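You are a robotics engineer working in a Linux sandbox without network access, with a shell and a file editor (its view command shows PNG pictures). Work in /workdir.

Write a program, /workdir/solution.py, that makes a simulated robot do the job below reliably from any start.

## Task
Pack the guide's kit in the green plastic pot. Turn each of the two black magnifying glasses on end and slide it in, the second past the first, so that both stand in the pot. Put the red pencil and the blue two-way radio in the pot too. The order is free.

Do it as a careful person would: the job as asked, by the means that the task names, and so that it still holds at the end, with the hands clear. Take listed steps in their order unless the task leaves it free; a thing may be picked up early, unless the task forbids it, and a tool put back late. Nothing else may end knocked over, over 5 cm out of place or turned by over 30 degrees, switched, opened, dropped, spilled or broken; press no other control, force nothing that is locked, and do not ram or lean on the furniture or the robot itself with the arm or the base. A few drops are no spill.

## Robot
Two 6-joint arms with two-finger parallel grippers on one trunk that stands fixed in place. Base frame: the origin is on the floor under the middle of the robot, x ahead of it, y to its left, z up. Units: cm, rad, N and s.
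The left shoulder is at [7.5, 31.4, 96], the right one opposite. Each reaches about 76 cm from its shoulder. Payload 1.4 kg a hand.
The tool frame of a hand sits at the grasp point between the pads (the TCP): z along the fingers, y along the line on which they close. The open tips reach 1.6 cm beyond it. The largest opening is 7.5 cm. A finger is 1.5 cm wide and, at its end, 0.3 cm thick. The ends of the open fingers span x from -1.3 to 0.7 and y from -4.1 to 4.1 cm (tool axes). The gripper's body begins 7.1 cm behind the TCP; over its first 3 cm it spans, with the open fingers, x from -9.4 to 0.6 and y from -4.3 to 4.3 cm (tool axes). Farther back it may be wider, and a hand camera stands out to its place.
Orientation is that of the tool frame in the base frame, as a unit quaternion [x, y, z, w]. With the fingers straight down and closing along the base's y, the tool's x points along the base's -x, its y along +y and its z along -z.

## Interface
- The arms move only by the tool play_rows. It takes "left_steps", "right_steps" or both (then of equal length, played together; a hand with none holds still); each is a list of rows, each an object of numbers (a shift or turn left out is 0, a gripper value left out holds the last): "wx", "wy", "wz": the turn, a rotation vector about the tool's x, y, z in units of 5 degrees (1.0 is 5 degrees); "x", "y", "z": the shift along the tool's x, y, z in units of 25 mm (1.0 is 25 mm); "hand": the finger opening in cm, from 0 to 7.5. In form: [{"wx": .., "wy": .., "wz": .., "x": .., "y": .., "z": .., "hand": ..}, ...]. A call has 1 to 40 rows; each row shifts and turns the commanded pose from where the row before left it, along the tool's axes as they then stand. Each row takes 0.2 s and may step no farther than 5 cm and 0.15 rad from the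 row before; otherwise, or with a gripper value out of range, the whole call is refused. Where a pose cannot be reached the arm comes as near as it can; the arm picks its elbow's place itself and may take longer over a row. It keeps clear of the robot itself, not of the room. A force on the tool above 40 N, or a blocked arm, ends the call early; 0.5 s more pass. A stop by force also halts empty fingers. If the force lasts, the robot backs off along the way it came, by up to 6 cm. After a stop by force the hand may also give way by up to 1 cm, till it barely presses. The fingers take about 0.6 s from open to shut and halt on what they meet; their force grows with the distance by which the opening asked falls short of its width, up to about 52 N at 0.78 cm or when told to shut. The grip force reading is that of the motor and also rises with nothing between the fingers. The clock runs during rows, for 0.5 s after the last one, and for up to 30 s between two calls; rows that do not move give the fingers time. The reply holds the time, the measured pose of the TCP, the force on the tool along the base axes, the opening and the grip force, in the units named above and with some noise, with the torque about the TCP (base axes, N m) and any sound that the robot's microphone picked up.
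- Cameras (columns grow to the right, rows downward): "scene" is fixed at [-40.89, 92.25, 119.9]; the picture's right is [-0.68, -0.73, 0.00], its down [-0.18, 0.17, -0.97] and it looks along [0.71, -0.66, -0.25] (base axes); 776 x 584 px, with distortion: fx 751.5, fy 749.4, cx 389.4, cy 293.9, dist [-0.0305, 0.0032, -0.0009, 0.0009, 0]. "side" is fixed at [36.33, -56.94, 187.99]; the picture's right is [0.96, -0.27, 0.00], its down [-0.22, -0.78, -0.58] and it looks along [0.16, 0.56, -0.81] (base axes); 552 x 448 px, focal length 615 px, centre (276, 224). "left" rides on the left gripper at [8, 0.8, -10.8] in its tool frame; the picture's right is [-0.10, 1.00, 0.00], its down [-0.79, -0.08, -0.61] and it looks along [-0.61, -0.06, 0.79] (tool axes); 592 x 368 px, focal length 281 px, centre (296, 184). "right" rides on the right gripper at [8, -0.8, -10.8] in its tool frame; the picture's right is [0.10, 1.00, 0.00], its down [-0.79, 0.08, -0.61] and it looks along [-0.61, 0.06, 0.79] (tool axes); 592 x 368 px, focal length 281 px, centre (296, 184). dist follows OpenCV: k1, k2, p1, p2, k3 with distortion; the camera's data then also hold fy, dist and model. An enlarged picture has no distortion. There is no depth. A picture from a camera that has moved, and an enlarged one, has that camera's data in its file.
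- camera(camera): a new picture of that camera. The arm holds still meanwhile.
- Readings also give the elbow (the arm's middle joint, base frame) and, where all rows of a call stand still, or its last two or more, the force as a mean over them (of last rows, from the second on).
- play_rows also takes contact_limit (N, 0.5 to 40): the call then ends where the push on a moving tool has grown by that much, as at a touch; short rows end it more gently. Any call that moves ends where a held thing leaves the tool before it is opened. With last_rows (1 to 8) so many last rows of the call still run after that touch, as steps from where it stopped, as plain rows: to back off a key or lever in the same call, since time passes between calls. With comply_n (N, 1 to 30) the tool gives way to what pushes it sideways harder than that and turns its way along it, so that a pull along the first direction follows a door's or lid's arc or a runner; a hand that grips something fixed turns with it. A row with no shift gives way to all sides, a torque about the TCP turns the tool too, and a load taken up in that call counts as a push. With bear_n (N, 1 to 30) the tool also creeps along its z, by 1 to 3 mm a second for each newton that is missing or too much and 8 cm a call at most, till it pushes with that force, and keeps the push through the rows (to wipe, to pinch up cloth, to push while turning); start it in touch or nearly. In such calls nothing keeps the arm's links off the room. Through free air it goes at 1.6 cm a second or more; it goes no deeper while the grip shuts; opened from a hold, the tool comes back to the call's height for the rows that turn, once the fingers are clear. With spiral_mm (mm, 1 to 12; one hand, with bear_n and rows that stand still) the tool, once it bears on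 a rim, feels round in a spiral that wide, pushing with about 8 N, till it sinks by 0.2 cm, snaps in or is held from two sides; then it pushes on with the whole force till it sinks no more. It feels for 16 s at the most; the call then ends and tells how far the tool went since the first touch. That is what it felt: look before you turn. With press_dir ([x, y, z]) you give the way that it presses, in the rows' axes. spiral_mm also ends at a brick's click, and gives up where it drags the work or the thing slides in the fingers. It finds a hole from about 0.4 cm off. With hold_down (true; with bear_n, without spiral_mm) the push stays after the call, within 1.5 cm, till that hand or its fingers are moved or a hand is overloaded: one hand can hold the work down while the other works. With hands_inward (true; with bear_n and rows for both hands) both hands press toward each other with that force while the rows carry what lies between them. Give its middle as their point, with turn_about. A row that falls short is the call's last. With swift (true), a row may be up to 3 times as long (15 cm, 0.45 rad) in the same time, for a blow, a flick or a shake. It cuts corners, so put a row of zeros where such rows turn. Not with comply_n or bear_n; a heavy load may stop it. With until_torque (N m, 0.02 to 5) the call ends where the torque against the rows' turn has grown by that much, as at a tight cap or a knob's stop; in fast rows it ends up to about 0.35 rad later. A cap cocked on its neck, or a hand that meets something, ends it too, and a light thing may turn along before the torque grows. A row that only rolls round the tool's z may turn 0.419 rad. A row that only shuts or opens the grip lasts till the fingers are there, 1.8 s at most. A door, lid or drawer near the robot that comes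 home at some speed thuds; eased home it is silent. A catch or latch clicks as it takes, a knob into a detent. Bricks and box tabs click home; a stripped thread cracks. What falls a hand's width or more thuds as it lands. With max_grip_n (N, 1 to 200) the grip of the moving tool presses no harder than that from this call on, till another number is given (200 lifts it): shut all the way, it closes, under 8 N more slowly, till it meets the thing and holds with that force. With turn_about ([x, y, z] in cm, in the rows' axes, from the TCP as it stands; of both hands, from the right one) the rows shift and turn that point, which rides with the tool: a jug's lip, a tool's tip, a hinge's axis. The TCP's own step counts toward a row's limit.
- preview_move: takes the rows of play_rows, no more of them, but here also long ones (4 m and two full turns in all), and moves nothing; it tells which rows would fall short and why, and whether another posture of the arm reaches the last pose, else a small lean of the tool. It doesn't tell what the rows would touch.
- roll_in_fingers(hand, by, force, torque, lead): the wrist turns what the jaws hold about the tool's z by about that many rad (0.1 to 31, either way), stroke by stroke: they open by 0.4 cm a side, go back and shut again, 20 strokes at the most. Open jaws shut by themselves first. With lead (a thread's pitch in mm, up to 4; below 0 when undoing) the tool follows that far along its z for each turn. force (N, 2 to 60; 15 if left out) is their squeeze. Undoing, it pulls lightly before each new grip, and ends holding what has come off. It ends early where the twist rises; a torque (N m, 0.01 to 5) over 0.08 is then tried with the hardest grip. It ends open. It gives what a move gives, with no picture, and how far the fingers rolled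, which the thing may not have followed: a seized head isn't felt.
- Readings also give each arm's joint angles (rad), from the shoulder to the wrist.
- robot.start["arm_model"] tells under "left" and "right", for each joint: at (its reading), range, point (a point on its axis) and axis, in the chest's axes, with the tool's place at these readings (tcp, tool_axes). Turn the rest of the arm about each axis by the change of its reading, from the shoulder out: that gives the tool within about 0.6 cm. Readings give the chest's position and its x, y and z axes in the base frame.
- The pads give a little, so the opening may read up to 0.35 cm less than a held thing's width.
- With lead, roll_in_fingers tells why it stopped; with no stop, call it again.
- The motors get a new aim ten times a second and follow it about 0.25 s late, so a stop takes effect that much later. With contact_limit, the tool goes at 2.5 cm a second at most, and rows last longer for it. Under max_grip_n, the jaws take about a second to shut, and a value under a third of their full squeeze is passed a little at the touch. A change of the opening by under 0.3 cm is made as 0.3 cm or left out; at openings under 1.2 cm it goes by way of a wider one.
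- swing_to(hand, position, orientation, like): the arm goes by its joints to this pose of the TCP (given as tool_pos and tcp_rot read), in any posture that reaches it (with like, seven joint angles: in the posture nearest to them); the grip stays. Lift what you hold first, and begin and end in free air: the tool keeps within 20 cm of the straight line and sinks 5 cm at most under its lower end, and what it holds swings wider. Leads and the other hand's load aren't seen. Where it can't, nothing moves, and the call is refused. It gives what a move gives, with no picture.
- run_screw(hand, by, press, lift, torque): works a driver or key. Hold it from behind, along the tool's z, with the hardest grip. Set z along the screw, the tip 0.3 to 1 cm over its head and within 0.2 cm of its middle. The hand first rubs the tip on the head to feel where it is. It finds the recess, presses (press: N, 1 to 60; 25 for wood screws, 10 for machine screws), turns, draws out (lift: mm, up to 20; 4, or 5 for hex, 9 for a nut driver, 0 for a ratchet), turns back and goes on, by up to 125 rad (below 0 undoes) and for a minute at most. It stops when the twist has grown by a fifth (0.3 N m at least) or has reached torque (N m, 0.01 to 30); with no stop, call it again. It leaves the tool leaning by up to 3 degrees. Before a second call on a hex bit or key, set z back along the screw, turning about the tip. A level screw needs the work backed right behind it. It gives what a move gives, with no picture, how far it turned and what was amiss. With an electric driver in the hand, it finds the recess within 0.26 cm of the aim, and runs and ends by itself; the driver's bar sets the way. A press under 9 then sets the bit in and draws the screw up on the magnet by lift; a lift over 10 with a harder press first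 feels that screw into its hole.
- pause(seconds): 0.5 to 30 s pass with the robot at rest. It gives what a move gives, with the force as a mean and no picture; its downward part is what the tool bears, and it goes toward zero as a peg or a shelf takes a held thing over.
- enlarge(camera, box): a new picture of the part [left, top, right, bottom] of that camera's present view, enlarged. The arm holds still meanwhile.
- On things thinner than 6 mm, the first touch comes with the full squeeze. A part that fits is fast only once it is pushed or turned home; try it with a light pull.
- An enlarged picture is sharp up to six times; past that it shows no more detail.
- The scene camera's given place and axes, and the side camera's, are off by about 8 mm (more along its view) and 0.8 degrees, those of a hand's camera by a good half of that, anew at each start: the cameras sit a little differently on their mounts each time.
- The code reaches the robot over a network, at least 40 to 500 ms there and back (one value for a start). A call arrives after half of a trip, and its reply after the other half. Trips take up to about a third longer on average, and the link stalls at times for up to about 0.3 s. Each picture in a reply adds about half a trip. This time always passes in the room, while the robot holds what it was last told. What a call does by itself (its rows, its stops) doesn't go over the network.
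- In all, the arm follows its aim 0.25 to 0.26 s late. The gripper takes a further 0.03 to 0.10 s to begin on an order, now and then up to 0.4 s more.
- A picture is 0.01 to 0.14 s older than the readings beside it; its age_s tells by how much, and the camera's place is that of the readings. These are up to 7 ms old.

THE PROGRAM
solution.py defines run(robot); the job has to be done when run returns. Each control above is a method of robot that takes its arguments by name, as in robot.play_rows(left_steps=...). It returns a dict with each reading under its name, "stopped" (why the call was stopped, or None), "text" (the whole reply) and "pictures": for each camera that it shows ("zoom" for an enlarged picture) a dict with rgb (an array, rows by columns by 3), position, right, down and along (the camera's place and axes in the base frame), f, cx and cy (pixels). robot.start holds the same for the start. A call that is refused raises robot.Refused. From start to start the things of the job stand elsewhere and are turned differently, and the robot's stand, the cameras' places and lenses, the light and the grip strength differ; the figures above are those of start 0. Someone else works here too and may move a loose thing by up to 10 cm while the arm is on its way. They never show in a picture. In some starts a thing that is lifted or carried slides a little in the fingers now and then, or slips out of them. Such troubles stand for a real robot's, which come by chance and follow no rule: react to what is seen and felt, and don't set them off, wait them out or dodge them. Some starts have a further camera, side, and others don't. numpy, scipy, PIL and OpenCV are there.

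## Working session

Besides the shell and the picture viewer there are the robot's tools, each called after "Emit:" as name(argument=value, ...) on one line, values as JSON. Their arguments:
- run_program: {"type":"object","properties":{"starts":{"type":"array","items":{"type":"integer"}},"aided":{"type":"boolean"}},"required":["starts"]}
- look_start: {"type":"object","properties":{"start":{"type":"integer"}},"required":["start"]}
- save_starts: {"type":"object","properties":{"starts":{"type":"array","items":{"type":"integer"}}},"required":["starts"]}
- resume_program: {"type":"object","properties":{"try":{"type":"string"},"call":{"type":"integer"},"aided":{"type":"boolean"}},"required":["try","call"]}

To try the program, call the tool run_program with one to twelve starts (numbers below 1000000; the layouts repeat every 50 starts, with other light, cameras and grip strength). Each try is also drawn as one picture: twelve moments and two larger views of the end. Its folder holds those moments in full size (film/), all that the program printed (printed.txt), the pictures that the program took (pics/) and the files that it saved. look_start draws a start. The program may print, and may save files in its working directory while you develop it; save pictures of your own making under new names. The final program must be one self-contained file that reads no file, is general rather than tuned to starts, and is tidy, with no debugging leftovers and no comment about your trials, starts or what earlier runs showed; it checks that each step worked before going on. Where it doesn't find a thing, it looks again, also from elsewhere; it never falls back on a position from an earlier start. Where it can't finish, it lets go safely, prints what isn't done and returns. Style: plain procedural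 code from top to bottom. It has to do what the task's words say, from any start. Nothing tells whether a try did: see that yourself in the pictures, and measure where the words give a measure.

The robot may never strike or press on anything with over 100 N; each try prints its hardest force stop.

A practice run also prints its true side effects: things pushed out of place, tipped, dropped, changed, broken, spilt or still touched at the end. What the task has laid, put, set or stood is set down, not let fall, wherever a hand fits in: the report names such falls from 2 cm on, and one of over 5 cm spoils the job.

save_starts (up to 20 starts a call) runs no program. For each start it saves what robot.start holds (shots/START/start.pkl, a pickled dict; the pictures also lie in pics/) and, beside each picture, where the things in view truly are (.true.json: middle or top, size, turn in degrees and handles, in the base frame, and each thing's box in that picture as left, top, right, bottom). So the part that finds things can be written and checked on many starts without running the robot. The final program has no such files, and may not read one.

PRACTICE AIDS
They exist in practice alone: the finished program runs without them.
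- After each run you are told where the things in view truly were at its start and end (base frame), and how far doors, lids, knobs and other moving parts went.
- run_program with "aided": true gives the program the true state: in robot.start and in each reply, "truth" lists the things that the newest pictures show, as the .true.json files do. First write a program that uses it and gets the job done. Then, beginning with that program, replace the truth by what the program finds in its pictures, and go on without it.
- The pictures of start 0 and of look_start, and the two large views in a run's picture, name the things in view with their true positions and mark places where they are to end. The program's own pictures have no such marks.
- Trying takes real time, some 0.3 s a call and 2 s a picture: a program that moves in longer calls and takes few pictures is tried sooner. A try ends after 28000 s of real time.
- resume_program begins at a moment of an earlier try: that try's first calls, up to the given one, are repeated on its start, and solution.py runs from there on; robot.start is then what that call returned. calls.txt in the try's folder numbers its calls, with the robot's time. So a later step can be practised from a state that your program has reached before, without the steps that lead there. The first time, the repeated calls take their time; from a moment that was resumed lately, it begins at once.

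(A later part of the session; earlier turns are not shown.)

```bash
cd /workdir && cat src/e_move.py src/f_act.py
```

```text
# ---------------------------------------------------------------- moving

SMALL_STEP = spread_of(8, 2)
PRESSED = 1.5  # how far the command lies beyond the tool when it bears lightly


class Setback(Exception):
    """A step did not go as meant; the robot looks again and tries anew."""


def rows_through(start, poses, stride):
    rows = []
    for pose in poses:
        change = difference(pose, start)
        count = int(max(np.linalg.norm(change[3:]) / stride, np.linalg.norm(change[:3]) / (0.045 * stride))) + 1
        for _ in range(count):
            local = change.reshape(2, 3) @ start[:3, :3] / count / [[5 * DEG], [2.5]]
            rows.append(dict(zip(('wx', 'wy', 'wz', 'x', 'y', 'z'), local.ravel().tolist())))
            start = nudge(start, change / count)
    return rows


def play(world, hand, rows, **options):
    try:
        world.now = world.robot.play_rows(**{hand + '_steps': rows}, **options)
        fell_short = [line for line in world.now['text'].split('\n') if 'out of reach' in line]
        trouble = world.now['stopped'] or ' '.join(fell_short)
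    except world.robot.Refused as refusal:
        trouble = str(refusal)
    if trouble:
        world.aim = {either: read_pose(world.now, either) for either in HANDS}
        raise Setback(trouble)


def command(world, hand, aims, stride=2.5):
    aims = within_reach(world.shoulder[hand], np.asarray(aims))
    rows = rows_through(world.aim[hand], aims, stride)
    world.aim[hand] = aims[-1]
    for first in range(0, len(rows), 40):
        play(world, hand, rows[first:first + 40])


def follow(world, hand, path, stride=2.5):
    """Moves the true tool through free air along the path.

    Rows go on from the commanded pose, which isn't read back. In free air it can't lie far from the tool's reading.
    """
    command(world, hand, np.asarray(path) @ inverse(world.error[hand]), stride)
    read = read_pose(world.now, hand)[:3, 3]
    world.aim[hand] = frame(world.aim[hand][:3, :3], read + np.clip(world.aim[hand][:3, 3] - read, -0.7, 0.7))


def settle(world, hand, goal, tolerance=0.25):
    """Works off what the soft joints fall short of the goal."""
    for _ in range(4):
        short = difference(goal, tool_pose(world, hand))
        if np.linalg.norm(short[3:]) < tolerance and np.linalg.norm(short[:3]) < tolerance * 4 * DEG:
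            return
        command(world, hand, [nudge(world.aim[hand], 0.8 * np.clip(short, -SMALL_STEP, SMALL_STEP))])


def surroundings(world, hand):
    other = other_hand(hand)
    return obstacles(world) + arm_obstacle(world, other, [tool_pose(world, other)], 1.5)


def travel(world, hand, goal):
    """Takes the tool to the goal by a clear path. What is known of its error holds only in part in the new posture."""
    path = plan_path(world, hand, goal, surroundings(world, hand))
    if path is None:
        raise Setback(f'no clear way for the {hand} hand')
    change = difference(goal, path[0])
    far = np.linalg.norm(change[3:]) + 20 * np.linalg.norm(change[:3]) + np.ptp(path[:, 2, 3])
    if far > 15:
        world.error[hand] = nudge(np.eye(4), difference(world.error[hand], np.eye(4)) * np.repeat([0.7, 0.4], 3))
    follow(world, hand, path[2::2] if far > 30 else path[4::4], 2.5 if held_by(world, hand) else 3.0)


def step(world, hand, goal, stride=1.5):
    """A short straight move that keeps the allowance already made for the soft joints."""
    command(world, hand, [nudge(world.aim[hand], difference(goal, tool_pose(world, hand)))], stride)
    #D print('  step lag', difference(goal, tool_pose(world, hand))[3:])
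    if np.linalg.norm(difference(goal, tool_pose(world, hand))[3:]) > 3:
        raise Setback(f'something is in the way of the {hand} hand')


def rise(world, hand, height):
    follow(world, hand, [shift(height * Z) @ tool_pose(world, hand)], 1.5)


def withdraw(world, hand):
    follow(world, hand, [standoff(tool_pose(world, hand))], 1.5)


def touch_down(world, hand, depth):
    """Lets the tool sink by about depth at the most, till it bears lightly on something."""
    down = -read_pose(world.now, hand)[2, :3]
    play(world, hand, [{'z': 0.0}] * int(depth / 0.32 + 3), bear_n=3, press_dir=down.tolist())
    world.aim[hand] = frame(world.aim[hand][:3, :3], read_pose(world.now, hand)[:3, 3] - PRESSED * Z)


def set_grip(world, hand, gap):
    if abs(opening(world, hand) - gap) > 0.3:
        play(world, hand, [{'hand': float(gap)}])


# ---------------------------------------------------------------- looking about

def overlook(hand, aside=38):
    """A tool pose out of the way, from which the hand's camera sees the counter."""
    return shift([26, aside if hand == 'left' else -aside, 103]) @ pointing(0, 75 * DEG)


def survey(world):
    """Looks at the counter from several places, to fit the cameras and to map the room."""
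    shots = [(world.now, hand, world.now['pictures'][hand]) for hand in HANDS]
    for hand in HANDS:
        raised = shift(max(102 - tool_pose(world, hand)[2, 3], 0) * Z) @ tool_pose(world, hand)
        with suppress(Setback):
            follow(world, hand, [raised, overlook(hand)], 3.0)
    for hand in HANDS:
        for aside in (6, 38):
            with suppress(Setback):
                follow(world, hand, [overlook(hand, aside)], 3.0)
            shots.append((world.now, hand, world.robot.camera(camera=hand)['pictures'][hand]))
        calibrate_mount(world, hand, [picture for _, name, picture in shots if name == hand])
    views = [take_view(world, name) for name in world.fixed]
    for readings, hand, picture in shots:
        world.now = readings
        views.append(view_from(world, hand, picture))
    locate(world, views, world.things)
    map_room(world, [view for view in views if view.name in HANDS])
    for view in views:
        if view.name in world.fixed and sum(s.view is view for t in world.things for s in t.sightings) > 2:
            world.fixed[view.name].pose, world.fixed[view.name].spread = view.body.pose, spread_of(0.15, 0.2)
    world.error = {hand: np.eye(4) for hand in HANDS}


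def park(world, hand):
    if np.linalg.norm(difference(tool_pose(world, hand), overlook(hand))[3:]) > 3:
        travel(world, hand, overlook(hand))
    set_grip(world, hand, 7.5)


def search(world, thing):
    """Looks for a thing that is out of sight, from one place after another."""
    if not thing.sightings:
        look(world, doubted=[thing])
    for hand, aside in [('left', 38), ('left', 6), ('right', 6), ('left', 22), ('right', 22)]:
        if thing.sightings:
            return
        park(world, other_hand(hand))
        travel(world, hand, overlook(hand, aside))
        set_grip(world, hand, 7.5)
        look(world, doubted=[thing])


def watch(world, hand, target, busy):
    """Takes a free hand to where its camera sees the target well, clear of the other arm at the tool poses busy."""
    bearing, distance, rising, swing = combinations(np.arange(-100, 101, 10) * DEG, [32, 38, 45],
                                                    np.array([25, 35, 45, 55]) * DEG, np.array([-15, 0, 15]) * DEG)
    eyes = target - distance[:, None] * pointing(bearing, rising)[:, :3, 2]
    tools = shift(eyes) @ pointing(bearing + swing, rising + 27 * DEG) @ shift(-world.mount[hand][:3, 3])
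    around = obstacles(world) + arm_obstacle(world, other_hand(hand), busy, 4.5)
    cost = risk(world, around, hand, tools[:, None], 7.5) * 3
    lines = eyes[:, None] + (target - eyes)[:, None] * np.linspace(0.1, 0.6, 8)[:, None]
    cost += np.maximum(2 - gaps(world, around, lines, 0.0).min(1), 0) * 0.3
    apart = np.abs(np.sin(bearing - np.arctan2(busy[-1][1, 2], busy[-1][0, 2])))
    cost += 1.5 * (1 - apart) + 0.03 * distance + 1.5 * np.abs(rising - 38 * DEG) + np.abs(swing)
    for goal in tools[np.argsort(cost)[:min((cost < 12).sum(), 8)]]:
        if plan_path(world, hand, goal, surroundings(world, hand)) is not None:
            return travel(world, hand, goal)
    return park(world, hand)


# ---------------------------------------------------------------- taking and putting

def holds(world, thing):
    return 0.4 * thing.hold.width < opening(world, thing.hand) < thing.hold.width + 0.6


def check_hold(world, thing):
    if not holds(world, thing):
        raise Setback(f'the {thing.name} is not in the fingers')


def close_in(world, thing, hand, grip):
    """Brings the open hand to the standoff of its grip, going by the pictures. Gives the grip's tool pose."""
    seen = settled(thing.shape, thing.pose, thing.rest)
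    travel(world, hand, standoff(seen @ grip))
    for _ in range(3):
        look(world)
        if not thing.sightings:
            raise Setback(f'the {thing.name} is not where it was')
        thing.pose = max(ends_of(thing), key=lambda pose: pose[:3, 2] @ seen[:3, 2])
        goal = settled(thing.shape, thing.pose, thing.rest) @ grip
        if np.linalg.norm(difference(goal, seen @ grip) * [8, 8, 8, 1, 1, 1]) > 3:
            raise Setback(f'the {thing.name} has been moved')
        off = difference(standoff(goal), tool_pose(world, hand))
        #D print('  hover off', off[:3] / DEG, off[3:])
        settle(world, hand, standoff(goal))
        if np.linalg.norm(off * [15, 15, 15, 1, 1, 1]) < 1.2:
            break
    return goal


def fetch(world, thing, hand, grip):
    """Takes a thing from the counter and lifts it a little. For a lying rod the fingertips feel for the counter."""
    park(world, other_hand(hand))
    set_grip(world, hand, thing.hold.gap)
    flat = thing.hold.rod and not upright(thing.rest)
    goal = shift(1.2 * flat * Z) @ close_in(world, thing, hand, grip)
    step(world, hand, goal)
    settle(world, hand, goal)
    if flat:
        touch_down(world, hand, 2.0)
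        set_grip(world, hand, thing.hold.width + 0.8)
        touch_down(world, hand, 0.5)
    #D off = difference(shift(-1.2 * flat * Z) @ goal, tool_pose(world, hand)); print('  grasp off', off[:3] / DEG, off[3:])
    thing.state, thing.hand, thing.in_hand = 'held', hand, inverse(grip)
    set_grip(world, hand, 0)
    #D print('  width', opening(world, hand), world.now[hand + '_finger_force'])
    check_hold(world, thing)
    rise(world, hand, 3.5)
    check_hold(world, thing)


def note_release(world, thing):
    """Notes that a thing has left the fingers, into the pot or onto the counter."""
    thing.pose, thing.hand, thing.sightings = tool_pose(world, thing.hand) @ thing.in_hand, None, []
    thing.state = 'packed' if over_pot(world, thing) else 'counter'
    if thing.state == 'counter':
        thing.pose = settled(thing.shape, thing.pose)


def over_pot(world, thing):
    return np.linalg.norm((middle_of(thing) - world.pot.pose[:3, 3])[:2]) < POT_RADIUS - 0.5


def let_go(world, thing):
    hand = thing.hand
    note_release(world, thing)
    play(world, hand, [{'hand': thing.hold.width + gap} for gap in (0.4, 1.2)])


def put_down(world, thing, spot):
    hand = thing.hand
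    park(world, other_hand(hand))
    travel(world, hand, shift(HOVER * Z) @ spot @ inverse(thing.in_hand))
    check_hold(world, thing)
    look(world)
    goal = spot @ inverse(thing.in_hand)
    settle(world, hand, shift(HOVER * Z) @ goal, 0.6)
    step(world, hand, shift(1.2 * Z) @ goal)
    settle(world, hand, shift(1.2 * Z) @ goal)
    touch_down(world, hand, 2.5)
    let_go(world, thing)
    set_grip(world, hand, thing.hold.gap)
    withdraw(world, hand)
    look(world)


def line_up(world, thing, stage):
    """Brings the held thing to a pose given from the pot's foot, going by the pictures."""
    pot = world.pot.pose[:3, 3]
    for _ in range(4):
        look(world, at_pot=True)
        check_hold(world, thing)
        if not world.pot.sightings or np.linalg.norm(world.pot.pose[:3, 3] - pot) > 2.5:
            raise Setback('the pot is not where it was')
        off = np.linalg.norm(difference(in_pot(world, stage), thing.pose) * [10, 10, 4, 1, 1, 0.15])
        #D d = difference(in_pot(world, stage), thing.pose); print('  line up', d[:3] / DEG, d[3:])
        if off < 0.55:
            return
        settle(world, thing.hand, in_pot(world, stage) @ inverse(thing.in_hand), 0.2)
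    if off > 1.8:
        raise Setback(f'the {thing.name} cannot be lined up with the pot')


def insert(world, thing, berth):
    """Slides the held thing down into the pot and lets it go once it is seen to be on the floor, or nearly."""
    hand = thing.hand
    above, within, down, leaning = berth

    def tool_at(stage, height=0.0):
        return shift(height * Z) @ in_pot(world, stage) @ inverse(thing.in_hand)

    path = plan_path(world, hand, tool_at(above), obstacles(world))
    if path is None:
        raise Setback(f'no clear way to the pot with the {thing.name}')
    busy = [*path[::4], standoff(tool_at(leaning)), tool_at(down)]
    watch(world, other_hand(hand), world.pot.pose[:3, 3] + 14 * Z, busy)
    travel(world, hand, tool_at(above))
    line_up(world, thing, above)
    lowered = np.array([tool_at(down), tool_at(leaning)])
    if clearance(world, surroundings(world, hand), hand, lowered, opening(world, hand)).min() < -1:
        raise Setback(f'no room for the hand as the {thing.name} now sits in it')
    step(world, hand, tool_at(within))
    line_up(world, thing, within)
    step(world, hand, tool_at(down, 1.5))
    settle(world, hand, tool_at(down, 1.0))
    step(world, hand, tool_at(leaning, 0.3), 1.0)
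    for _ in range(3):
        look(world, at_pot=True)
        check_hold(world, thing)
        height = (thing.pose - in_pot(world, leaning))[2, 3]
        #D d = difference(in_pot(world, leaning), thing.pose); print('  seen off', d[:3] / DEG, d[3:])
        if height < 1.3:
            break
        step(world, hand, shift(-min(height - 0.3, 1.5) * Z) @ tool_pose(world, hand), 1.0)
    if height > 3:
        raise Setback(f'the {thing.name} does not go down into the pot')
    let_go(world, thing)
    withdraw(world, hand)
    look(world, at_pot=True)


# ---------------------------------------------------------------- the job

MOST_STEPS, MOST_SETBACKS = 24, 8


def back_off(world, hand):
    """Gets a hand clear of what it is near: a load goes straight up, an empty hand back along its fingers."""
    thing = held_by(world, hand)
    if thing is not None and holds(world, thing):
        thing.pose = tool_pose(world, hand) @ thing.in_hand
        lack = COUNTER_Z + POT_HEIGHT * over_pot(world, thing) + 3.5 - balls_of(thing)[:, 2].min()
        if lack > 1:
            rise(world, hand, lack)
        return
    if thing is not None:
        note_release(world, thing)
        set_grip(world, hand, max(thing.hold.gap, min(opening(world, hand) + 1, 7.5)))
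    tool = tool_pose(world, hand)
    if tool[2, 3] < COUNTER_Z + 4 or clearance(world, obstacles(world), hand, tool, opening(world, hand)) < 1.5:
        withdraw(world, hand)


def stand_back(world, doubted=()):
    """Takes the hands out of the way and finds out how things lie."""
    for hand in HANDS:
        with suppress(Setback):
            back_off(world, hand)
    for hand in HANDS * 2:
        if held_by(world, hand) is None:
            with suppress(Setback):
                park(world, hand)
    look(world, doubted=doubted)


def attempt(world, action, thing):
    """Runs an action and recovers if it meets a setback. Tells whether it went well."""
    try:
        action(world, thing)
    except Setback as setback:
        print('Setback:', setback)
        stand_back(world)
        return False
    return True


def advance(world, thing):
    """One step toward the pot: takes the thing up, or puts it down again or in. Only what works leaves no mark."""
    #D dev_state(world, ('advance', thing.name))
    if thing.state == 'held':
        check_hold(world, thing)
    plan = plan_fetch(world, thing) if thing.state == 'counter' else onward_plan(world, thing)
    #D dev_plan(thing, plan)
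    if not np.isfinite(plan.cost):
        raise Setback(f'the {thing.name} cannot be reached')
    failures = world.failures[plan.hand]
    if thing.state == 'counter':
        failures.append(thing.pose @ plan.grip)
        fetch(world, thing, plan.hand, plan.grip)
    elif plan.berth is None:
        failures.append(plan.spot @ plan.grip)
        put_down(world, thing, plan.spot)
    else:
        failures.append(in_pot(world, plan.berth[0]) @ plan.grip)
        if world.lane is None or not in_state(world, 'packed'):
            world.lane = plan.lane
        insert(world, thing, plan.berth)
    failures.pop()


def set_aside(world, thing):
    """Puts a held thing down on the best free spot that its hand reaches."""
    around, grip = obstacles(world, thing), inverse(thing.in_hand)
    spots, cost = free_spots(world, around, thing, thing.rest)
    cost += reach_costs(world, around, spots, grip[None], thing.hold.gap)[HANDS.index(thing.hand), :, 0]
    world.failures[thing.hand].append(spots[cost.argmin()] @ grip)
    put_down(world, thing, spots[cost.argmin()])


def pack(world, thing):
    """Works on one thing till it is seen in the pot. After too many setbacks it is left on the counter."""
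    world.failures, setbacks = {hand: [] for hand in HANDS}, 0
    for _ in range(MOST_STEPS):
        if thing.state != 'held':
            attempt(world, search, thing)
            if thing.state == 'packed' or not thing.sightings:
                return
        setbacks += not attempt(world, advance, thing)
        if setbacks >= MOST_SETBACKS:
            break
    for _ in range(4):
        if thing.state == 'held':
            attempt(world, set_aside, thing)


def packing_order(world):
    """What is left to pack: the glasses, the easier one first, then the radio, then the pencil."""
    def rank(thing):
        ease = plan_fetch(world, thing).cost if thing.kind == 'glass' and thing.pose is not None else np.inf
        return ('glass', 'radio', 'pencil').index(thing.kind), ease

    return sorted((thing for thing in in_state(world, 'counter') if thing is not world.pot), key=rank)


def run(robot):
    world = new_world(robot)
    survey(world)
    attempt(world, search, world.pot)
    if world.pot.pose is None:
        print('Not done: the pot was not found.')
        return
    for _ in range(2):
        order = packing_order(world)
        for thing in order:
            if not in_state(world, 'held'):
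                pack(world, thing)
        if order:
            stand_back(world, doubted=world.things)
    missing = [thing.name for thing in world.things[1:] if thing.state != 'packed']
    print('Not in the pot: ' + ', '.join(missing) if missing else 'The kit is packed.')
```

```bash
cd /workdir && cat dev/pr.sh dev/wrap.py dev/lean.py dev/show.py dev/calls.py && sed -n 1,200p dev/lib.py && ls runs | tail -30
```

```text
#!/bin/bash
# pr.sh run from to : compact printed log
f=/workdir/runs/$1/log.txt; [ -f $f ] || f=/workdir/runs/$1/printed.txt
grep -vE "^(left|right|chest)[_ ]" $f | awk -v a=$2 -v b=$3 '{ if (match($0,/^\[[0-9]+\]/)) n=substr($0,2,RLENGTH-2)+0; if (n>=a && n<=b) print }' | cut -c1-${4:-210}


# ---- dev wrapper
import pickle as _pk, time as _tm, traceback as _tb
_run = run
_print = print; _LOG = []
def print(*a):
    _LOG.append(' '.join(str(x) for x in a))
    if not _LOG[-1].startswith(('[', ' ')): _print(f'[{len(DBG.log)}]', _LOG[-1][:200])
    elif type(DBG.r).__name__ == 'Replay': _print(_LOG[-1])
_KIND={'coloured pencil':'pencil','magnifying glass':'glass','plastic plant pot':'pot','two-way radio':'radio'}
_CENTRE={'pencil':[0,0,6.275],'glass':[0,0,9.15],'pot':[0,0,6],'radio':[0,0,9.25]}
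def dev_plan(thing, p):
    if not np.isfinite(p.cost): print(f'[{len(DBG.log)}] PLAN', thing.name, thing.state, 'NONE'); return
    print(f'[{len(DBG.log)}] PLAN', thing.name, thing.state, p.hand, 'transfer %s' % p.spot[:2, 3].round() if p.berth is None else 'insert lane %.0f' % (p.lane / DEG), 'cost %.1f dip %.0f s %.1f' % (p.cost, np.degrees(np.arcsin(-p.grip[2, 2])), p.grip[2, 3]))
def dev_look(world, views):
    tr = []
    for n, k, o in DBG.log[-len(views):]:
        if not isinstance(o, str) and o.get('truth'):
            t = o['truth']; tr += t.get('things', []) if isinstance(t, dict) else t
    out = f'[{len(DBG.log)}] look'; e0 = np.zeros(3)
    for t in world.things:
        if t.pose is None: out += f' {t.kind}:NONE'; continue
        if not t.sightings and t.state == 'counter': continue
        out += f" {t.kind[:3]}/{t.state[0]}:" + ''.join(s.view.name[:2] + str(min(int(s.quality * 10), 9)) for s in t.sightings)
        c = place(t.pose, np.array([_CENTRE[t.kind]]))[0]
        es = [c - np.array(x['centre']) for x in tr if _KIND.get(x.get('name')) == t.kind]
        if es:
            e = min(es, key=np.linalg.norm)
            if t.kind == 'pot': e0 = e; out += str([(x['centre'][:2], x['yaw']) for x in tr if _KIND.get(x.get('name')) == 'pot'][0]).replace(' ', '')
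            else: e = e - e0
            if t.state != 'counter' or np.abs(e).max() > 0.8: out += '(%.1f %.1f %.1f)' % tuple(e)
    out += ' err ' + ' '.join(str((difference(tool_pose(world, h), read_pose(world.now, h))[:3] / DEG).round().astype(int)) for h in HANDS)
    print(out)
    DBG.looks.append((len(DBG.log), [(v.name, v.body.pose @ v.mount, v.focal, v.centre) for v in views], [(t.kind, t.state, t.pose) for t in world.things]))
def dev_state(world, tag):
    import copy
    w = copy.copy(world); w.robot = None; w.now = {k: v for k, v in world.now.items() if k not in ('pictures', 'truth', 'arm_model')}
    w.fixed = {n: SimpleNamespace(**{**vars(f), 'picture': {**f.picture, 'rgb': np.zeros(f.picture['rgb'].shape[:2] + (0,))}}) for n, f in world.fixed.items()}
    w.things = [SimpleNamespace(**{**vars(t), 'shape': None, 'sightings': []}) for t in world.things]; w.pot = w.things[0]
    if w.room is not None: DBG.room = w.room
    w.room = None
    DBG.states.append((len(DBG.log), tag, _pk.dumps(w)))
class _Rec:
    def __init__(s, r): s.r = r; s.Refused = r.Refused; s.start = r.start; s.log = [('start', {}, s._strip(r.start))]; s.looks = []; s.states = []; s.room = None
    def _strip(s, o): return {**o, 'pictures': {c: {k: v for k, v in p.items() if k != 'rgb'} for c, p in o['pictures'].items()}}
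    def __getattr__(s, n):
        def f(**k):
            t0 = _tm.time()
            try: o = getattr(s.r, n)(**k)
            except s.Refused as e:
                s.log.append((n, k, str(e))); raise
            s.log.append((n, k, {**s._strip(o), 'real': _tm.time() - t0})); return o
        return f
def run(robot):
    global DBG
    np.set_printoptions(precision=1, suppress=True, linewidth=170)
    r = DBG = _Rec(robot); t = _tm.time(); c = _tm.process_time()
    try: _run(r)
    except Exception: _LOG.append(_tb.format_exc()); _print('CRASH', _tb.format_exc()[-500:])
    finally:
        if type(robot).__name__ != 'Replay':
            _pk.dump(r.log, open('calls.pkl', 'wb')); _pk.dump(r.looks, open('looks.pkl', 'wb')); _pk.dump((r.states, r.room), open('states.pkl', 'wb')); open('log.txt', 'w').write('\n'.join(_LOG) + '\n')
        _print('real', round(_tm.time() - t), 'cpu', round(_tm.process_time() - c))
exec(open('/workdir/dev/lib.py').read())
# per run: pot drift by truth at each stage, and how the glasses lean relative to the lane when the radio's turn comes
for d in sys.argv[1:]:
    log=pickle.load(open(d+'/calls.pkl','rb')); states,room=pickle.load(open(d+'/states.pkl','rb'))
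    def pot_at(n):
        for i in range(min(n,len(log)-1),-1,-1):
            o=log[i][2]
            if not isinstance(o,str):
                for t in o.get('truth') or []:
                    if t['name']=='plastic plant pot': return np.array(t['centre'][:2])
    out=d[-7:]; last=None; p0=pot_at(13)
    for n,tag,b in states+[(10**6,('advance','end'),states[-1][2])]:
        if tag[0]!='advance' or tag[1]==last: continue
        last=tag[1]; w=pickle.loads(b)
        if w.lane is None: continue
        out+=' | %.1f'%np.linalg.norm(pot_at(n-1)-p0)
        if last!='end':
            for t in w.things[1:3]:
                if t.state=='packed': out+=' %+4.0f/%2.0f'%((np.degrees(np.arctan2(t.pose[1,2],t.pose[0,2])-w.lane)+180)%360-180,np.degrees(np.arccos(t.pose[2,2])))
    print(out)
exec(open('/workdir/dev/lib.py').read())
d='/workdir/runs/'+sys.argv[1]; log,get=load_run(d); looks=pickle.load(open(d+'/looks.pkl','rb')); ims=[]
H=int(sys.argv[2])
for n in map(int,sys.argv[3:]):
    L=min(looks,key=lambda l:abs(l[0]-n)); end,vs,things=L[:3]; row=[]
    for j,(name,cam,f,c) in enumerate(vs):
        p=list(get(end-len(vs)+j)['pictures'].values())[0]
        v=make_view(p,name,body_at(cam,FINE),np.eye(4))
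        im=v.rgb[:,:,::-1].copy(); im=(255*(im/255.)**0.75).astype(np.uint8)
        for i,(kind,state,pose) in enumerate(things):
            if pose is None: continue
            for q in project(v,place(pose,outline(v,SHAPES[kind].parts,pose)[0]))[0]: cv2.circle(im,tuple(np.round(q).astype(int)),0 if name in HANDS else 1,[(255,255,255),(0,255,255),(255,0,255),(0,255,0),(255,255,0)][i],-1)
        if name in HANDS and things[0][2] is not None:
            q=project(v,things[0][2][:3,3]+12*Z)[0]; x=int(np.clip(q[0]-150,0,im.shape[1]-300)); im=im[:,x:x+300]
        im=cv2.resize(im,(im.shape[1]*H//im.shape[0],H),interpolation=cv2.INTER_AREA); cv2.putText(im,f'{end} {name}',(3,14),0,0.5,(0,255,255),1); row.append(im)
    ims.append(np.hstack(row))
W=max(i.shape[1] for i in ims); cv2.imwrite('/workdir/dev/m1.png',np.vstack([np.pad(i,((0,0),(0,W-i.shape[1]),(0,0))) for i in ims]))
exec(open('/workdir/dev/lib.py').read())
log,get=load_run(sys.argv[1]); a,b=int(sys.argv[2]),int(sys.argv[3]); full=len(sys.argv)>4
for i in range(a,min(b+1,len(log))):
    n,k,o=log[i][:3]
    if isinstance(o,str): print(i,n,'REFUSED',o); continue
    if n!='play_rows': continue
    h='left' if 'left_steps' in k else 'right'; r=k[h+'_steps']
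    extra=[l for l in o['text'].split('\n') if not l.startswith(('clock','left_','right_','chest','left joints','right joints','stopped'))]
    print(i,h[0],len(r),{x:k[x] for x in k if 'steps' not in x and x!='press_dir'},'t%.1f'%o['clock'],np.array(o[h+'_tool_pos']),'F',np.array(o[h+'_ft_force']),'w',o[h+'_grip_width'],np.delete(o[h+'_joint angles'],2) if full else '',o['stopped'] or '',*extra)
import sys,pickle,json,glob,time
exec(''.join(open(f).read() for f in sorted(glob.glob('/workdir/src/*.py'))),globals())
_mv=make_view
def make_view(p,*a):
    v=_mv(p,*a); v.rgb=p['rgb'] if p.get('dist') is None else cv2.undistort(p['rgb'],np.array([[p['f'],0,p['cx']],[0,p.get('fy',p['f']),p['cy']],[0,0,1]]),np.array(p['dist'],float)); return v
sys.path.insert(0,'/workdir/dev')
from mont import mont
np.set_printoptions(precision=2,suppress=True,linewidth=170)
KIND={'coloured pencil':'pencil','magnifying glass':'glass','plastic plant pot':'pot','two-way radio':'radio'}
CENTRE={'pencil':[0,0,6.275],'glass':[0,0,9.15],'pot':[0,0,6],'radio':[0,0,9.25]}
def truth_of(s):
    th={}
    for f in glob.glob(f'/workdir/shots/{s}/pics/*.true.json'):
        for t in json.load(open(f))['things']: th[(t['name'],tuple(t['centre']))]=t
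    return list(th.values())
def draw(view,items):
    im=view.rgb[:,:,::-1].copy()
    b=view.blocked; view.blocked=np.full_like(b,np.inf)
    for kind,pose in items:
        if pose is None: continue
        for q in project(view,place(pose,outline(view,SHAPES[kind].parts,pose)[0]))[0]: cv2.circle(im,tuple(np.round(q).astype(int)),0,(0,255,255),1)
    view.blocked=b
    return im
class Done(Exception): pass
def load_run(d):
    log=pickle.load(open(d+'/calls.pkl','rb'))
    files={}
    for f in sorted(glob.glob(d+'/pics/*.png'),key=lambda f:int(f.split('/')[-1].split('_')[0])):
        files.setdefault(f.split('/')[-1][:-4].split('_')[1],[]).append(f)
    where={}
    for i,(n,k,o) in enumerate(log):
        if not isinstance(o,str):
            for c in o['pictures']: where[i,c]=files[c].pop(0)
    def get(i):
        o=log[i][2]
        if isinstance(o,str): return o
        o=dict(o); o['pictures']={c:{**p,'rgb':cv2.imread(where[i,c])[:,:,::-1].copy()} for c,p in o['pictures'].items()}
        return o
    get.where=where
    return log,get
class Replay:
    class Refused(Exception): pass
    def __init__(s,d,upto=10**9): s.log,s.get=load_run(d); s.start=s.get(0); s.i=0; s.upto=upto
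    def __getattr__(s,n):
        def f(**k):
            s.i+=1
            if s.i>=len(s.log) or s.i>s.upto: raise Done('end')
            if s.log[s.i][0]!=n: raise Done(f'diverged at {s.i}: {n} vs {s.log[s.i][0]}')
            o=s.get(s.i)
            if isinstance(o,str): raise s.Refused(o)
            return o
        return f

def world_at(d,n,kind='look'):
    """the saved world just before the look that ends at call n (or the advance that begins at n), with a replay robot"""
    states,room=pickle.load(open(d+'/states.pkl','rb'))
    i,tag,b=[x for x in states if x[1][0]==kind and x[0]<=n-(kind=='look')][-1]
    w=pickle.loads(b); w.room=room
    if not hasattr(w,'failures'): w.failures={h:[] for h in HANDS}
    for t in w.things: t.shape=SHAPES[t.kind]
    w.robot=Replay(d); w.robot.i=i-1
    return w,tag
010_start25
010_start27
011_start0
011_start12
011_start14
011_start16
011_start27
011_start31
011_start39
011_start8
012_start12
012_start15
012_start16
012_start17
012_start30
012_start39
012_start44
012_start47
013_start0
013_start1
013_start12
013_start15
013_start16
013_start17
013_start25
013_start27
013_start30
013_start39
013_start44
013_start47
```

```bash
cd /workdir && python3 dev/lean.py runs/013_* 2>&1 | cut -c1-260
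```

```text
_start0 | 0.0   +5/31 | 0.2   +6/25   +7/27 | 0.3  +16/23  +39/23 | 0.1
_start1 | 0.0  -11/33 | 0.1  -41/27   +4/40 | 0.1  -45/27  +37/24 | 0.1
start12 | 0.0   -4/27 | 0.3   +0/28   -7/28 | 0.3   -4/16  +32/20 | 0.2
start15 | 0.0   -6/28 | 0.3   +3/28  -12/30 | 0.2  +19/17  -47/24 | 0.2
start16 | 0.0   -1/28 | 0.5   -0/27  +11/31 | 0.9  -30/13  +10/19 | 0.9
start17 | 0.0   +3/11 | 1.3 +143/38 -111/36 | 5.7 -179/24 +138/36 | 7.2
start25 | 0.0   -5/31 | 0.2   -9/27  +27/33 | 0.2  +44/23  -13/16 | 2.6
start27 | 0.0   -7/13 | 0.0   -2/13   -5/16 | 0.0   -4/13   -0/14 | 0.0
start30 | 0.1   -2/14 | 0.1   -6/30   -3/30 | 0.1  -13/16  -18/19 | 2.0
start39 | 0.0   +2/10 | 0.1   +2/ 9   -9/10 | 0.1   +5/ 9  -23/10 | 0.6
start44 | 0.0   -7/10 | 2.3   +1/10  +72/21 | 2.2  +65/18  -10/ 9 | 2.2
start47 | 0.0  +24/27 | 0.0  +38/24  +11/24 | 0.1  +37/19  +40/26 | 0.7
```

```bash
cd /workdir && bash dev/pr.sh 013_start44 100 260 230; python3 dev/calls.py runs/013_start44 180 230 | cut -c1-230
```

```text
[101] look pot/c:sc9si8ri8([63.1,-1.6],163.0) gla/h:sc7si8ri9(0.1 -0.2 0.2) gla/p:sc8si7ri8(0.2 0.0 0.0) pen/c:sc9 rad/c:sc9 err [-1  0 -2] [ 1 -2  0]
  line up [ 0.6 -0.8  0.1] [-0.  -0.3  0.2]
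  step lag [ 0.   0.  -1.7]
[106] look pot/c:sc8si8ri9([63.1,-1.6],163.0) gla/h:sc8si8ri8(0.0 -0.1 0.1) gla/p:sc8si7ri8(0.2 0.2 0.0) pen/c:sc9 rad/c:sc9le9 err [ 0  0 -3] [ 1 -2  0]
  line up [0.1 1.6 0.1] [-0.4  0.1 -1.8]
  step lag [ 0.4 -0.1  0.3]
  step lag [-0.2  0.1 -0.3]
[114] look pot/c:sc9si8le9ri8([63.1,-1.6],163.0) gla/h:sc5si4ri4(-1.4 -1.5 1.4) gla/p:sc8si9ri4(-0.2 -0.3 0.1) pen/c:sc9 rad/c:sc9le9 err [-1  0 -3] [ 0 -2  1]
  seen off [-8.   5.8 -9.5] [-0.6  1.  -1.6]
  step lag [-0.2  0.1 -1.1]
[119] look pot/c:sc9si8le9ri7([63.3,-1.7],163.0) gla/h:(-1.3 -1.4 1.3) gla/p:sc6si6ri4(-0.2 0.1 0.1) pen/c:sc9 rad/c:sc9le9 err [-1  0 -3] [ 1 -2 -1]
  seen off [-7.8  6.2 -9.5] [-0.7  1.  -1.5]
  step lag [-0.5  0.3 -1.1]
[124] look pot/c:sc9si8le9ri8([64.2,-2.2],163.0) gla/h:(-1.2 -1.4 1.3) gla/p:sc5si7(-0.2 -0.1 0.1) pen/c:sc9 rad/c:sc9le9 err [-1 -1 -3] [ 0 -2 -1]
  seen off [-6.6  7.9 -9.7] [-0.9  1.1 -1.5]
  step lag [-0.5  0.2 -1.1]
[131] look pot/c:sc9si9le8ri8([65.1,-2.7],163.0) gla/p:sc4si5ri6(-0.1 0.0 0.1) gla/p:sc9si8ri8(0.1 -0.1 -0.0) pen/c:sc9si9 rad/c:sc9le9 err [-1 -1 -3] [ 1 -2  0]
[131] PLAN radio counter right insert lane -29 cost 1.2 dip 20 s 15.3
[139] look pot/c:sc9si9le7([65.1,-2.7],163.0) gla/p:si6le8(-0.2 0.1 -0.1) gla/p:si8(0.1 0.1 -0.1) pen/c:sc9si9le9 rad/c:sc9si8le8ri9 err [-2 -3  0] [ 1 -3 -2]
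  hover off [-2.2  1.6  2.3] [ 1.2  0.3 -0.6]
[147] look pot/c:sc9si9le8([65.1,-2.7],163.0) gla/p:si6le8(0.1 0.0 0.0) gla/p:si6(0.1 0.0 0.2) pen/c:sc9si9le9(-0.8 -0.1 0.0) rad/c:sc9si8le8ri8 err [-1 -3  0] [ 1 -4 -2]
  hover off [ 1.   0.7 -0.1] [-0.1 -0.1  0.1]
  step lag [-0.  -0.1 -1.1]
  grasp off [-0.2  0.5 -0.1] [-0.1 -0.1 -0.2]
  width 0.94 50.3
[155] PLAN radio held right insert lane -29 cost 0.6 dip 20 s 15.3
[161] look pot/c:sc9si7le7([65.1,-2.7],163.0) gla/p:sc5si5le6(0.1 -0.1 0.1) gla/p:sc5si8le8(0.1 -0.0 0.0) pen/c:sc9si9le9 rad/h:sc4si6le8ri9(0.2 -0.4 0.1) err [-2  0 -1] [ 3 -1  8]
  line up [ -5.8  -3.5 -23.1] [ 2.   0.3 -1.3]
[169] look pot/c:sc8si7le7([65.1,-2.7],163.0) gla/p:sc5si5le6(0.1 -0.2 0.1) gla/p:sc6si6le5(0.1 -0.1 0.2) pen/c:sc9si9le9 rad/h:sc8si7le8ri8(0.1 -0.2 0.1) err [-2  0 -1] [2 2 8]
  line up [ 5.1  1.6 12.7] [-0.2  0.7  0.5]
[177] look pot/c:sc8si7le7([65.1,-2.7],163.0) gla/p:sc5si4le7(0.1 -0.3 0.1) gla/p:sc6si7le5(0.1 -0.1 0.3) pen/c:sc9si9le9 rad/h:sc9si7le7ri8(-0.1 -0.4 0.2) err [-1  0  0] [1 1 6]
  line up [0.7 1.  3. ] [ 0.2  0.2 -0.2]
  step lag [ 0.1  0.1 -2.2]
[182] look pot/c:sc8si8le7([65.1,-2.7],163.0) gla/p:sc5si6le7(0.2 -0.0 0.0) gla/p:si7(-0.2 -0.5 -0.1) pen/c:sc9si9le9 rad/h:sc6si9le8ri8(-0.0 0.0 0.1) err [-2  0 -1] [1 0 3]
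  line up [0.6 1.6 4.2] [-0.2 -0.4 -2.1]
[190] look pot/c:sc8si8le7([65.1,-2.7],163.0) gla/p:sc5si5le8(0.1 -0.1 0.1) gla/p:si7(-0.2 -0.5 -0.2) pen/c:sc9si9le9 rad/h:sc5si8le7ri9(-0.0 0.1 0.1) err [-2  0 -1] [ 3 -2  0]
  line up [-1.7  1.4  3.2] [-0.2 -0.2  0.1]
  step lag [ 0.2  0.1 -0.2]
  step lag [-0. -0. -0.]
[197] look pot/c:sc9si8le8ri6([65.0,-2.7],163.0) gla/p:le6(0.2 0.1 0.1) gla/p:si7(-0.4 -0.4 -0.1) pen/c:sc9si9le9 rad/h:sc6le7ri8(-0.0 0.1 0.3) err [-2  0 -2] [ 3 -3 -4]
  seen off [-0.3 -0.8  1.4] [ 0.  -0.1 -0.4]
Setback: right hand out of reach, approached as far as the arm can: row 1 (row 1: the arm can't take that pose from this posture; short by 0.0 cm and 0.07 rad)
[206] look pot/c:sc9si8([65.0,-2.7],163.0) gla/p:sc4si5(0.2 0.6 -0.3) gla/p:sc6si5(-0.1 0.2 0.1) pen/c:sc9si9le9ri9 rad/p:sc7si6ri5(-0.1 1.4 -0.1) err [-2 -3 -1] [ 1 -3  0]
[206] PLAN pencil counter right transfer [49. -8.] cost 5.1 dip -0 s 11.5
[212] look pot/c:sc9si7le9([65.0,-2.7],163.0) gla/p:sc4si5(0.3 0.4 -0.2) gla/p:sc7le6(0.1 0.3 0.1) pen/c:sc9si9le9ri9 rad/p:sc6si7le6(-0.3 0.7 0.8) err [-2 -3  0] [ 1  0 -1]
  hover off [-1.1 -1.4  0.9] [-1.2 -0.5 -0.5]
[218] look pot/c:sc9si7le9([65.0,-2.7],163.0) gla/p:sc5si5(0.1 0.3 -0.1) gla/p:sc7le6(-0.1 0.5 0.0) pen/c:sc9si9le9ri9 rad/p:sc5si6le7(-0.2 0.6 0.7) err [-2 -4  0] [ 1 -1 -1]
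  hover off [-0.2  0.5  0.4] [ 0.1 -0.   0.3]
  step lag [-0.4 -0.2 -0.8]
  grasp off [ 0.5 -0.1 -0.2] [-0.   0.2  0.6]
  width 0.82 50.1
[229] PLAN pencil held right transfer [49. -8.] cost 4.6 dip -0 s 11.5
[234] look pot/c:sc9si8le9ri9([65.0,-2.7],163.0) gla/p:sc5si5le5(-0.2 0.6 0.3) gla/p:sc6si6(-0.6 -0.5 0.1) pen/h:le9ri7(-0.1 -0.3 -0.3) rad/p:sc6si7le7(-0.1 0.6 0.4) err [-2 -4  0] [ 3 -3 -2]
  step lag [ 0.   0.1 -0.3]
[245] look pot/c:sc9si8le9ri9([65.0,-2.7],163.0) gla/p:sc5si5le5(-0.2 0.6 0.3) gla/p:sc8si6(-0.5 -0.7 0.2) pen/c:sc9le9ri9 rad/p:sc8si8le7(-0.1 0.5 0.3) err [-2 -4  0] [ 4 -3 -2]
[245] PLAN pencil counter right insert lane -29 cost 1.6 dip 24 s 12.0
[250] look pot/c:sc8si8le9([65.0,-2.7],163.0) gla/p:sc6si5le5(-0.2 0.6 0.3) gla/p:sc8si6(-0.5 1.7 -0.1) pen/c:si9le9ri9 rad/p:sc7si8le6(-0.1 0.5 0.4) err [-2 -4  0] [-2  1 -1]
  hover off [-0.2  0.5  1.1] [-0.2 -0.2  0.4]
  step lag [-0.7  0.4 -1.3]
  grasp off [-0.5 -0.2  0. ] [0.  0.1 0.6]
  width 0.82 50.3
[259] PLAN pencil held right insert lane -29 cost 1.0 dip 24 s 12.0
182 r 1 {} t285.3 [65.16 -0.22 92.9 ] F [0.1 0.6 0.1] w 0.94  
183 r 1 {} t286.4 [65.09 -0.13 92.76] F [-1.4  0.5 -1.2] w 0.94  
184 r 1 {} t287.6 [65.09 -0.14 92.26] F [-11.8  -4.5  -2.5] w 0.94  
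185 r 1 {} t288.9 [65.19 -0.21 92.37] F [-7.2 -3.5 -2.9] w 0.94  
190 r 5 {} t295.2 [65.12  0.   86.48] F [-3.9  0.2 -0.1] w 0.94  
191 r 1 {} t296.4 [65.17  0.08 85.89] F [-11.3  -4.2   0.1] w 0.94  
192 r 1 {} t297.6 [65.32  0.11 85.06] F [-2.9 -0.2 -0.4] w 0.94  
197 r 2 {} t304.2 [65.21  0.2  85.03] F [-0.5 -0.3 -0.1] w 1.43   right hand out of reach, approached as far as the arm can: row 1 (row 1: the arm can't take that pose from this posture; short by 0.0 cm and 0.07 rad)
198 r 4 {} t306.0 [63.35 -2.46 88.45] F [ 7.8  3.5 -0.8] w 1.43  
199 l 16 {} t310.1 [ 25.54  37.91 102.77] F [ 0.8 -0.2  0.9] w 7.45  
200 r 29 {} t317.0 [ 26.37 -37.6  103.87] F [-5.3  0.  -5.1] w 1.43  
201 r 1 {} t318.5 [ 26.38 -37.6  103.86] F [-0.8 -0.6 -1. ] w 7.48  
206 r 1 {} t328.0 [ 26.38 -37.62 103.89] F [-1.3  0.3 -2.5] w 3.25  
207 r 28 {} t334.6 [ 46.02 -12.06  78.03] F [-7.1 -3.1  0.8] w 3.25  
212 r 1 {} t340.2 [ 44.95 -12.57  76.84] F [ 9.3  3.6 -1.6] w 3.25  
213 r 1 {} t341.6 [ 44.81 -12.54  77.36] F [ 5.4  1.2 -1.2] w 3.25  
218 r 1 {} t347.2 [ 44.59 -12.64  77.43] F [ 1.2 -0.7 -2. ] w 3.25  
219 r 1 {} t348.4 [ 45.06 -12.49  77.93] F [-1.3 -0.5 -1. ] w 3.25  
220 r 1 {} t349.6 [ 45.11 -12.5   77.91] F [ 2.7  1.1 -1.1] w 3.25  
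221 r 1 {} t350.7 [ 45.03 -12.59  77.84] F [0.4 0.3 0.1] w 3.25  
222 r 3 {} t352.3 [ 45.32 -12.39  74.21] F [-1.7 -0.7  2.4] w 3.25  
223 r 1 {} t353.4 [ 45.01 -12.62  73.46] F [-0.9  0.3  2.4] w 3.25  
224 r 9 {'bear_n': 3} t356.1 [ 44.97 -12.63  71.64] F [-2.2 -1.   4.1] w 3.25  
225 r 1 {} t357.4 [ 44.94 -12.82  71.6 ] F [-0.9 -1.1  5.1] w 1.56  
226 r 4 {'bear_n': 3} t359.2 [ 44.94 -12.81  71.59] F [-2.8 -1.7  6. ] w 1.56  
227 r 1 {} t360.6 [ 44.94 -12.94  71.6 ] F [-3.7 -2.   5.9] w 0.82  
228 r 4 {} t362.4 [ 44.47 -13.08  74.54] F [ 0.6 -0.6 -0.4] w 0.82  
229 r 19 {} t368.4 [ 48.63 -19.6   75.92] F [ 8.9  1.9 -2.7] w 0.82  
```

```bash
cd /workdir && grep -n "PLAN\|Setback" runs/013_start25/log.txt | cut -c1-150; bash dev/pr.sh 013_start25 255 400 250 | tail -32
```

```text
2:[13] PLAN first glass counter left insert lane -27 cost 1.1 dip 6 s 15.1
10:[37] PLAN first glass held left insert lane -27 cost 0.5 dip 6 s 15.1
23:[68] PLAN second glass counter right insert lane -27 cost 1.5 dip 6 s 15.1
29:[84] PLAN second glass held right insert lane -27 cost 0.9 dip 6 s 15.1
42:[114] PLAN radio counter right insert lane -27 cost 1.4 dip 30 s 15.3
50:[133] PLAN radio held right insert lane -27 cost 0.9 dip 30 s 15.3
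67:[179] PLAN pencil counter right insert lane -27 cost 1.7 dip 24 s 12.0
75:[200] PLAN pencil held right insert lane -27 cost 1.0 dip 24 s 12.0
90:Setback: something is in the way of the right hand
92:[249] PLAN pencil held right transfer [ 52. -19.] cost 4.9 dip 0 s 5.2
96:[267] PLAN pencil counter right insert lane -27 cost 1.7 dip 12 s 11.8
102:[281] PLAN pencil held right insert lane -27 cost 1.2 dip 12 s 11.8
103:Setback: stopped in row 11 (right hand): the held thing left the tool; the commanded pose is now the measured one
105:[291] PLAN pencil counter right insert lane -27 cost 1.8 dip 24 s 12.0
111:[306] PLAN pencil held right insert lane -27 cost 1.2 dip 24 s 12.0
  hover off [ 0.3 -0.1 -0.1] [-0.1  0.4 -0.9]
  step lag [-0.2 -0.4 -0.4]
  grasp off [ 1.1 -0.8 -0.1] [ 0.4  0.1 -1.1]
  width 0.82 56.1
[281] PLAN pencil held right insert lane -27 cost 1.2 dip 12 s 11.8
Setback: stopped in row 11 (right hand): the held thing left the tool; the commanded pose is now the measured one
[291] look pot/c:sc8si8le8ri7([57.2,1.0],46.0) gla/p:sc6si6le5ri6(0.1 0.1 0.1) gla/p:si9le5ri7(-0.1 0.0 0.0) pen/c:sc9si9le9ri9 rad/p:sc6si7le8ri5(0.1 -0.5 0.3) err [2 0 0] [ 0 -2  3]
[291] PLAN pencil counter right insert lane -27 cost 1.8 dip 24 s 12.0
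[297] look pot/c:si8le8([57.2,1.0],46.0) gla/p:si7le5(0.1 0.1 0.0) gla/p:si9le4(0.1 -0.0 0.3) pen/c:si9le9ri9 rad/p:si8le8(0.3 -0.5 0.2) err [2 0 0] [ 0 -2  2]
  hover off [-0.8  1.4 -0.4] [-0.3 -0.4 -0.3]
  step lag [-0.3  0.  -0.3]
  grasp off [-0.6 -0.3  0.4] [0.1 0.  0.1]
  width 0.81 56.0
[306] PLAN pencil held right insert lane -27 cost 1.2 dip 24 s 12.0
[312] look pot/c:sc8si8le8([57.2,1.0],46.0) gla/p:sc6si7le4(0.1 0.0 0.0) gla/p:si9le7(0.1 -0.1 0.1) pen/h:sc9le9ri9(0.1 0.1 -0.5) rad/p:sc6si9le8(0.0 -0.5 0.2) err [ 1 -1  0] [-1 -4  1]
  line up [ 0.5  0.7 -0.2] [ 0.  -0.5  1.7]
[318] look pot/c:sc8si8le8([57.2,1.0],46.0) gla/p:sc6si5(-0.0 0.3 0.2) gla/p:si9le4(-0.1 0.0 0.1) pen/h:sc9le9ri9(-0.1 0.3 -0.6) rad/p:sc6si9le8(0.0 -0.4 0.3) err [ 2 -1  1] [ 0 -4  2]
  line up [-0.5  0.1 -1.5] [ 0.1 -0.4  0.2]
  step lag [-0.2 -0.1 -1.9]
[323] look pot/c:sc8si8le8([57.2,1.0],46.0) gla/p:sc5si6le5(-0.1 0.4 -0.2) gla/p:si8le4(-0.0 0.1 0.2) pen/h:sc9si8le9ri9(-0.1 0.2 0.4) rad/p:sc5si9le8(0.0 -0.4 0.2) err [ 2 -1  2] [ 1 -3  1]
  line up [-1.6  1.1  0.8] [-0.5 -0.3 -3. ]
[330] look pot/c:sc8si8le8ri7([57.2,1.0],46.0) gla/p:sc5si6(-0.0 0.2 0.1) gla/p:si8(-0.0 -0.3 -0.2) pen/h:sc9si6le9ri9(0.1 0.1 0.4) rad/p:sc7si9le6ri6(-0.1 0.1 0.5) err [ 2 -1 -2] [ 0 -3  4]
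  line up [ 0.1  0.8 -3.2] [-0.3  0.5 -0.1]
[338] look pot/c:sc8si8le8ri7([57.2,1.0],46.0) gla/p:sc6si6(0.0 0.0 -0.0) gla/p:si9ri9(-0.1 0.1 0.1) pen/h:sc9si5le9ri9(0.0 -0.0 0.3) rad/p:sc7si8le7ri6(-0.0 0.0 0.5) err [ 2 -1 -4] [ 0 -3  2]
  line up [ 0.3 -0.4  0.3] [0.2 0.2 0.5]
  step lag [-0.  -0.1 -0.9]
  step lag [-0.1 -0.1 -0.2]
[346] look pot/c:sc8si8le8ri9([57.2,1.0],46.0) gla/p:sc5si7ri9(0.1 -0.0 0.0) gla/p:si8(0.3 -0.6 -0.1) pen/h:le8(-0.1 -0.1 0.5) rad/p:si9le8(0.1 -0.2 0.3) err [ 2 -1 -2] [ 0 -2  2]
  seen off [ 2.  -1.5  0. ] [ 0.1  0.1 -0.8]
[352] look pot/c:sc8si8le8ri6([57.2,1.0],45.0) gla/p:sc5si6le6(-0.1 0.2 0.1) gla/p:si8le5(-0.1 0.1 0.1) pen/p:sc9si7le8ri9(-0.2 0.3 0.6) rad/p:sc8si9le5ri7(-0.0 -0.1 0.5) err [2 0 0] [-1 -3 -1]
[360] look pot/c:sc8si8le7ri6([57.2,1.0],45.0) gla/p:sc6si7le5ri5(0.0 0.1 0.0) gla/p:si9le5ri7(-0.1 -0.1 -0.0) pen/p:sc9si7le8ri9(-0.2 -0.0 0.7) rad/p:sc7si8le7ri6(0.1 -0.0 0.6) err [ 2 -1 -1] [ 0 -1  2]
The kit is packed.
```

```bash
cd /workdir && grep -n "PLAN\|Setback" runs/013_start30/log.txt | cut -c1-150; bash dev/pr.sh 013_start30 195 252 250 | tail -32
```

```text
2:[13] PLAN second glass counter left insert lane -22 cost 1.1 dip 6 s 15.1
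8:[28] PLAN second glass held left insert lane -22 cost 0.5 dip 6 s 15.1
9:Setback: stopped in row 9 (left hand): the held thing left the tool; the commanded pose is now the measured one
11:[38] PLAN second glass counter left insert lane 25 cost 1.1 dip -0 s 15.0
17:Setback: the second glass is not in the fingers
19:[61] PLAN second glass counter left insert lane -12 cost 1.6 dip 6 s 15.1
25:[76] PLAN second glass held left insert lane -12 cost 0.6 dip 6 s 15.1
38:[107] PLAN first glass counter left insert lane -12 cost 1.8 dip 6 s 15.1
46:[130] PLAN first glass held left insert lane -12 cost 0.9 dip 6 s 15.1
59:[161] PLAN radio counter right insert lane -12 cost 3.1 dip 30 s 15.3
67:[180] PLAN radio held right insert lane -12 cost 1.4 dip 30 s 15.3
77:Setback: right hand out of reach, approached as far as the arm can: row 2 (row 2: the arm is stretched; short by 0.4 cm and 0.035 rad)
79:[215] PLAN radio held right insert lane -2 cost 2.0 dip 32 s 16.0
88:Setback: the radio cannot be lined up with the pot
90:[254] PLAN radio held right transfer [49. -2.] cost 4.7 dip 38 s 15.7
94:[271] PLAN radio counter left insert lane -12 cost 1.7 dip 30 s 15.3
100:[287] PLAN radio held left insert lane -12 cost 1.4 dip 30 s 15.3
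115:[325] PLAN pencil counter right insert lane -12 cost 1.7 dip 24 s 12.0
123:[348] PLAN pencil held right insert lane -12 cost 1.1 dip 24 s 12.0
[199] look pot/c:sc7si9le8([59.5,8.1],66.0) gla/p:sc4le6(-0.3 0.1 0.1) gla/p:sc8(-0.7 1.6 -0.2) pen/c:si9le9 rad/h:sc7le8(-0.1 0.1 0.3) err [3 4 2] [ 2 -3 -7]
  line up [  1.8  -1.7 -12. ] [-0.4  0.   0.4]
[207] look pot/c:sc7si9le8([59.5,8.1],66.0) gla/p:sc4si5le5(-0.4 0.2 -0.2) gla/p:sc4le6(-1.1 0.9 -0.1) pen/c:si9le9 rad/h:sc7le6ri8(0.4 -0.6 -0.7) err [3 5 2] [  5  -1 -11]
  line up [-1.6  2.3 16.4] [-0.1  0.4  0.1]
Setback: right hand out of reach, approached as far as the arm can: row 2 (row 2: the arm is stretched; short by 0.4 cm and 0.035 rad)
[215] look pot/c:sc7si8le7([59.4,8.1],67.0) gla/p:si6(-0.5 -0.1 -0.1) gla/p:si8(-0.8 0.7 -0.3) pen/c:sc9si9le9 rad/h:sc9si4le7ri7(0.3 0.8 -0.1) err [0 4 1] [ 0 -1 -9]
[215] PLAN radio held right insert lane -2 cost 2.0 dip 32 s 16.0
[221] look pot/c:sc8si8le7([59.4,8.1],67.0) gla/p:sc7si5le5(-0.3 -0.1 0.1) gla/p:si9le7(-1.1 -0.2 -0.2) pen/c:si9le9 rad/h:sc9si8le8ri8(-0.1 -0.0 -0.1) err [3 3 2] [ 0 -2 -2]
  line up [-4.7  2.1 -8.6] [1.2 0.2 0.1]
[229] look pot/c:sc8si8le7([59.4,8.1],67.0) gla/p:le7(-0.7 -0.2 -0.2) gla/p:si8le7(0.1 -0.1 -0.1) pen/c:si9le9 rad/h:sc8si9le7ri8(-0.1 -0.1 -0.2) err [3 3 2] [ 0 -3  1]
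  line up [-1.1  0.3 -2.3] [2.2 1.4 1. ]
[237] look pot/c:sc7si8le7([59.4,8.1],67.0) gla/p:sc5le6(-1.1 0.2 0.2) gla/p:si9le8(0.2 -0.1 -0.1) pen/c:si9le9 rad/h:sc8si7le8ri8(0.1 -0.1 -0.1) err [3 4 2] [ 1 -3 -1]
  line up [-0.5 -0.5  3.1] [2.6 1.2 1.4]
[245] look pot/c:sc8si8le7([59.4,8.1],67.0) gla/p:si7le6(-0.3 -0.3 -0.7) gla/p:sc5si9le9(0.0 -0.1 0.1) pen/c:si9le9 rad/h:sc8le6ri8(-0.0 0.1 -0.1) err [3 4 2] [ 0 -3 -1]
  line up [ 0.2 -0.   0.2] [3.  1.2 1.2]
Setback: the radio cannot be lined up with the pot
```

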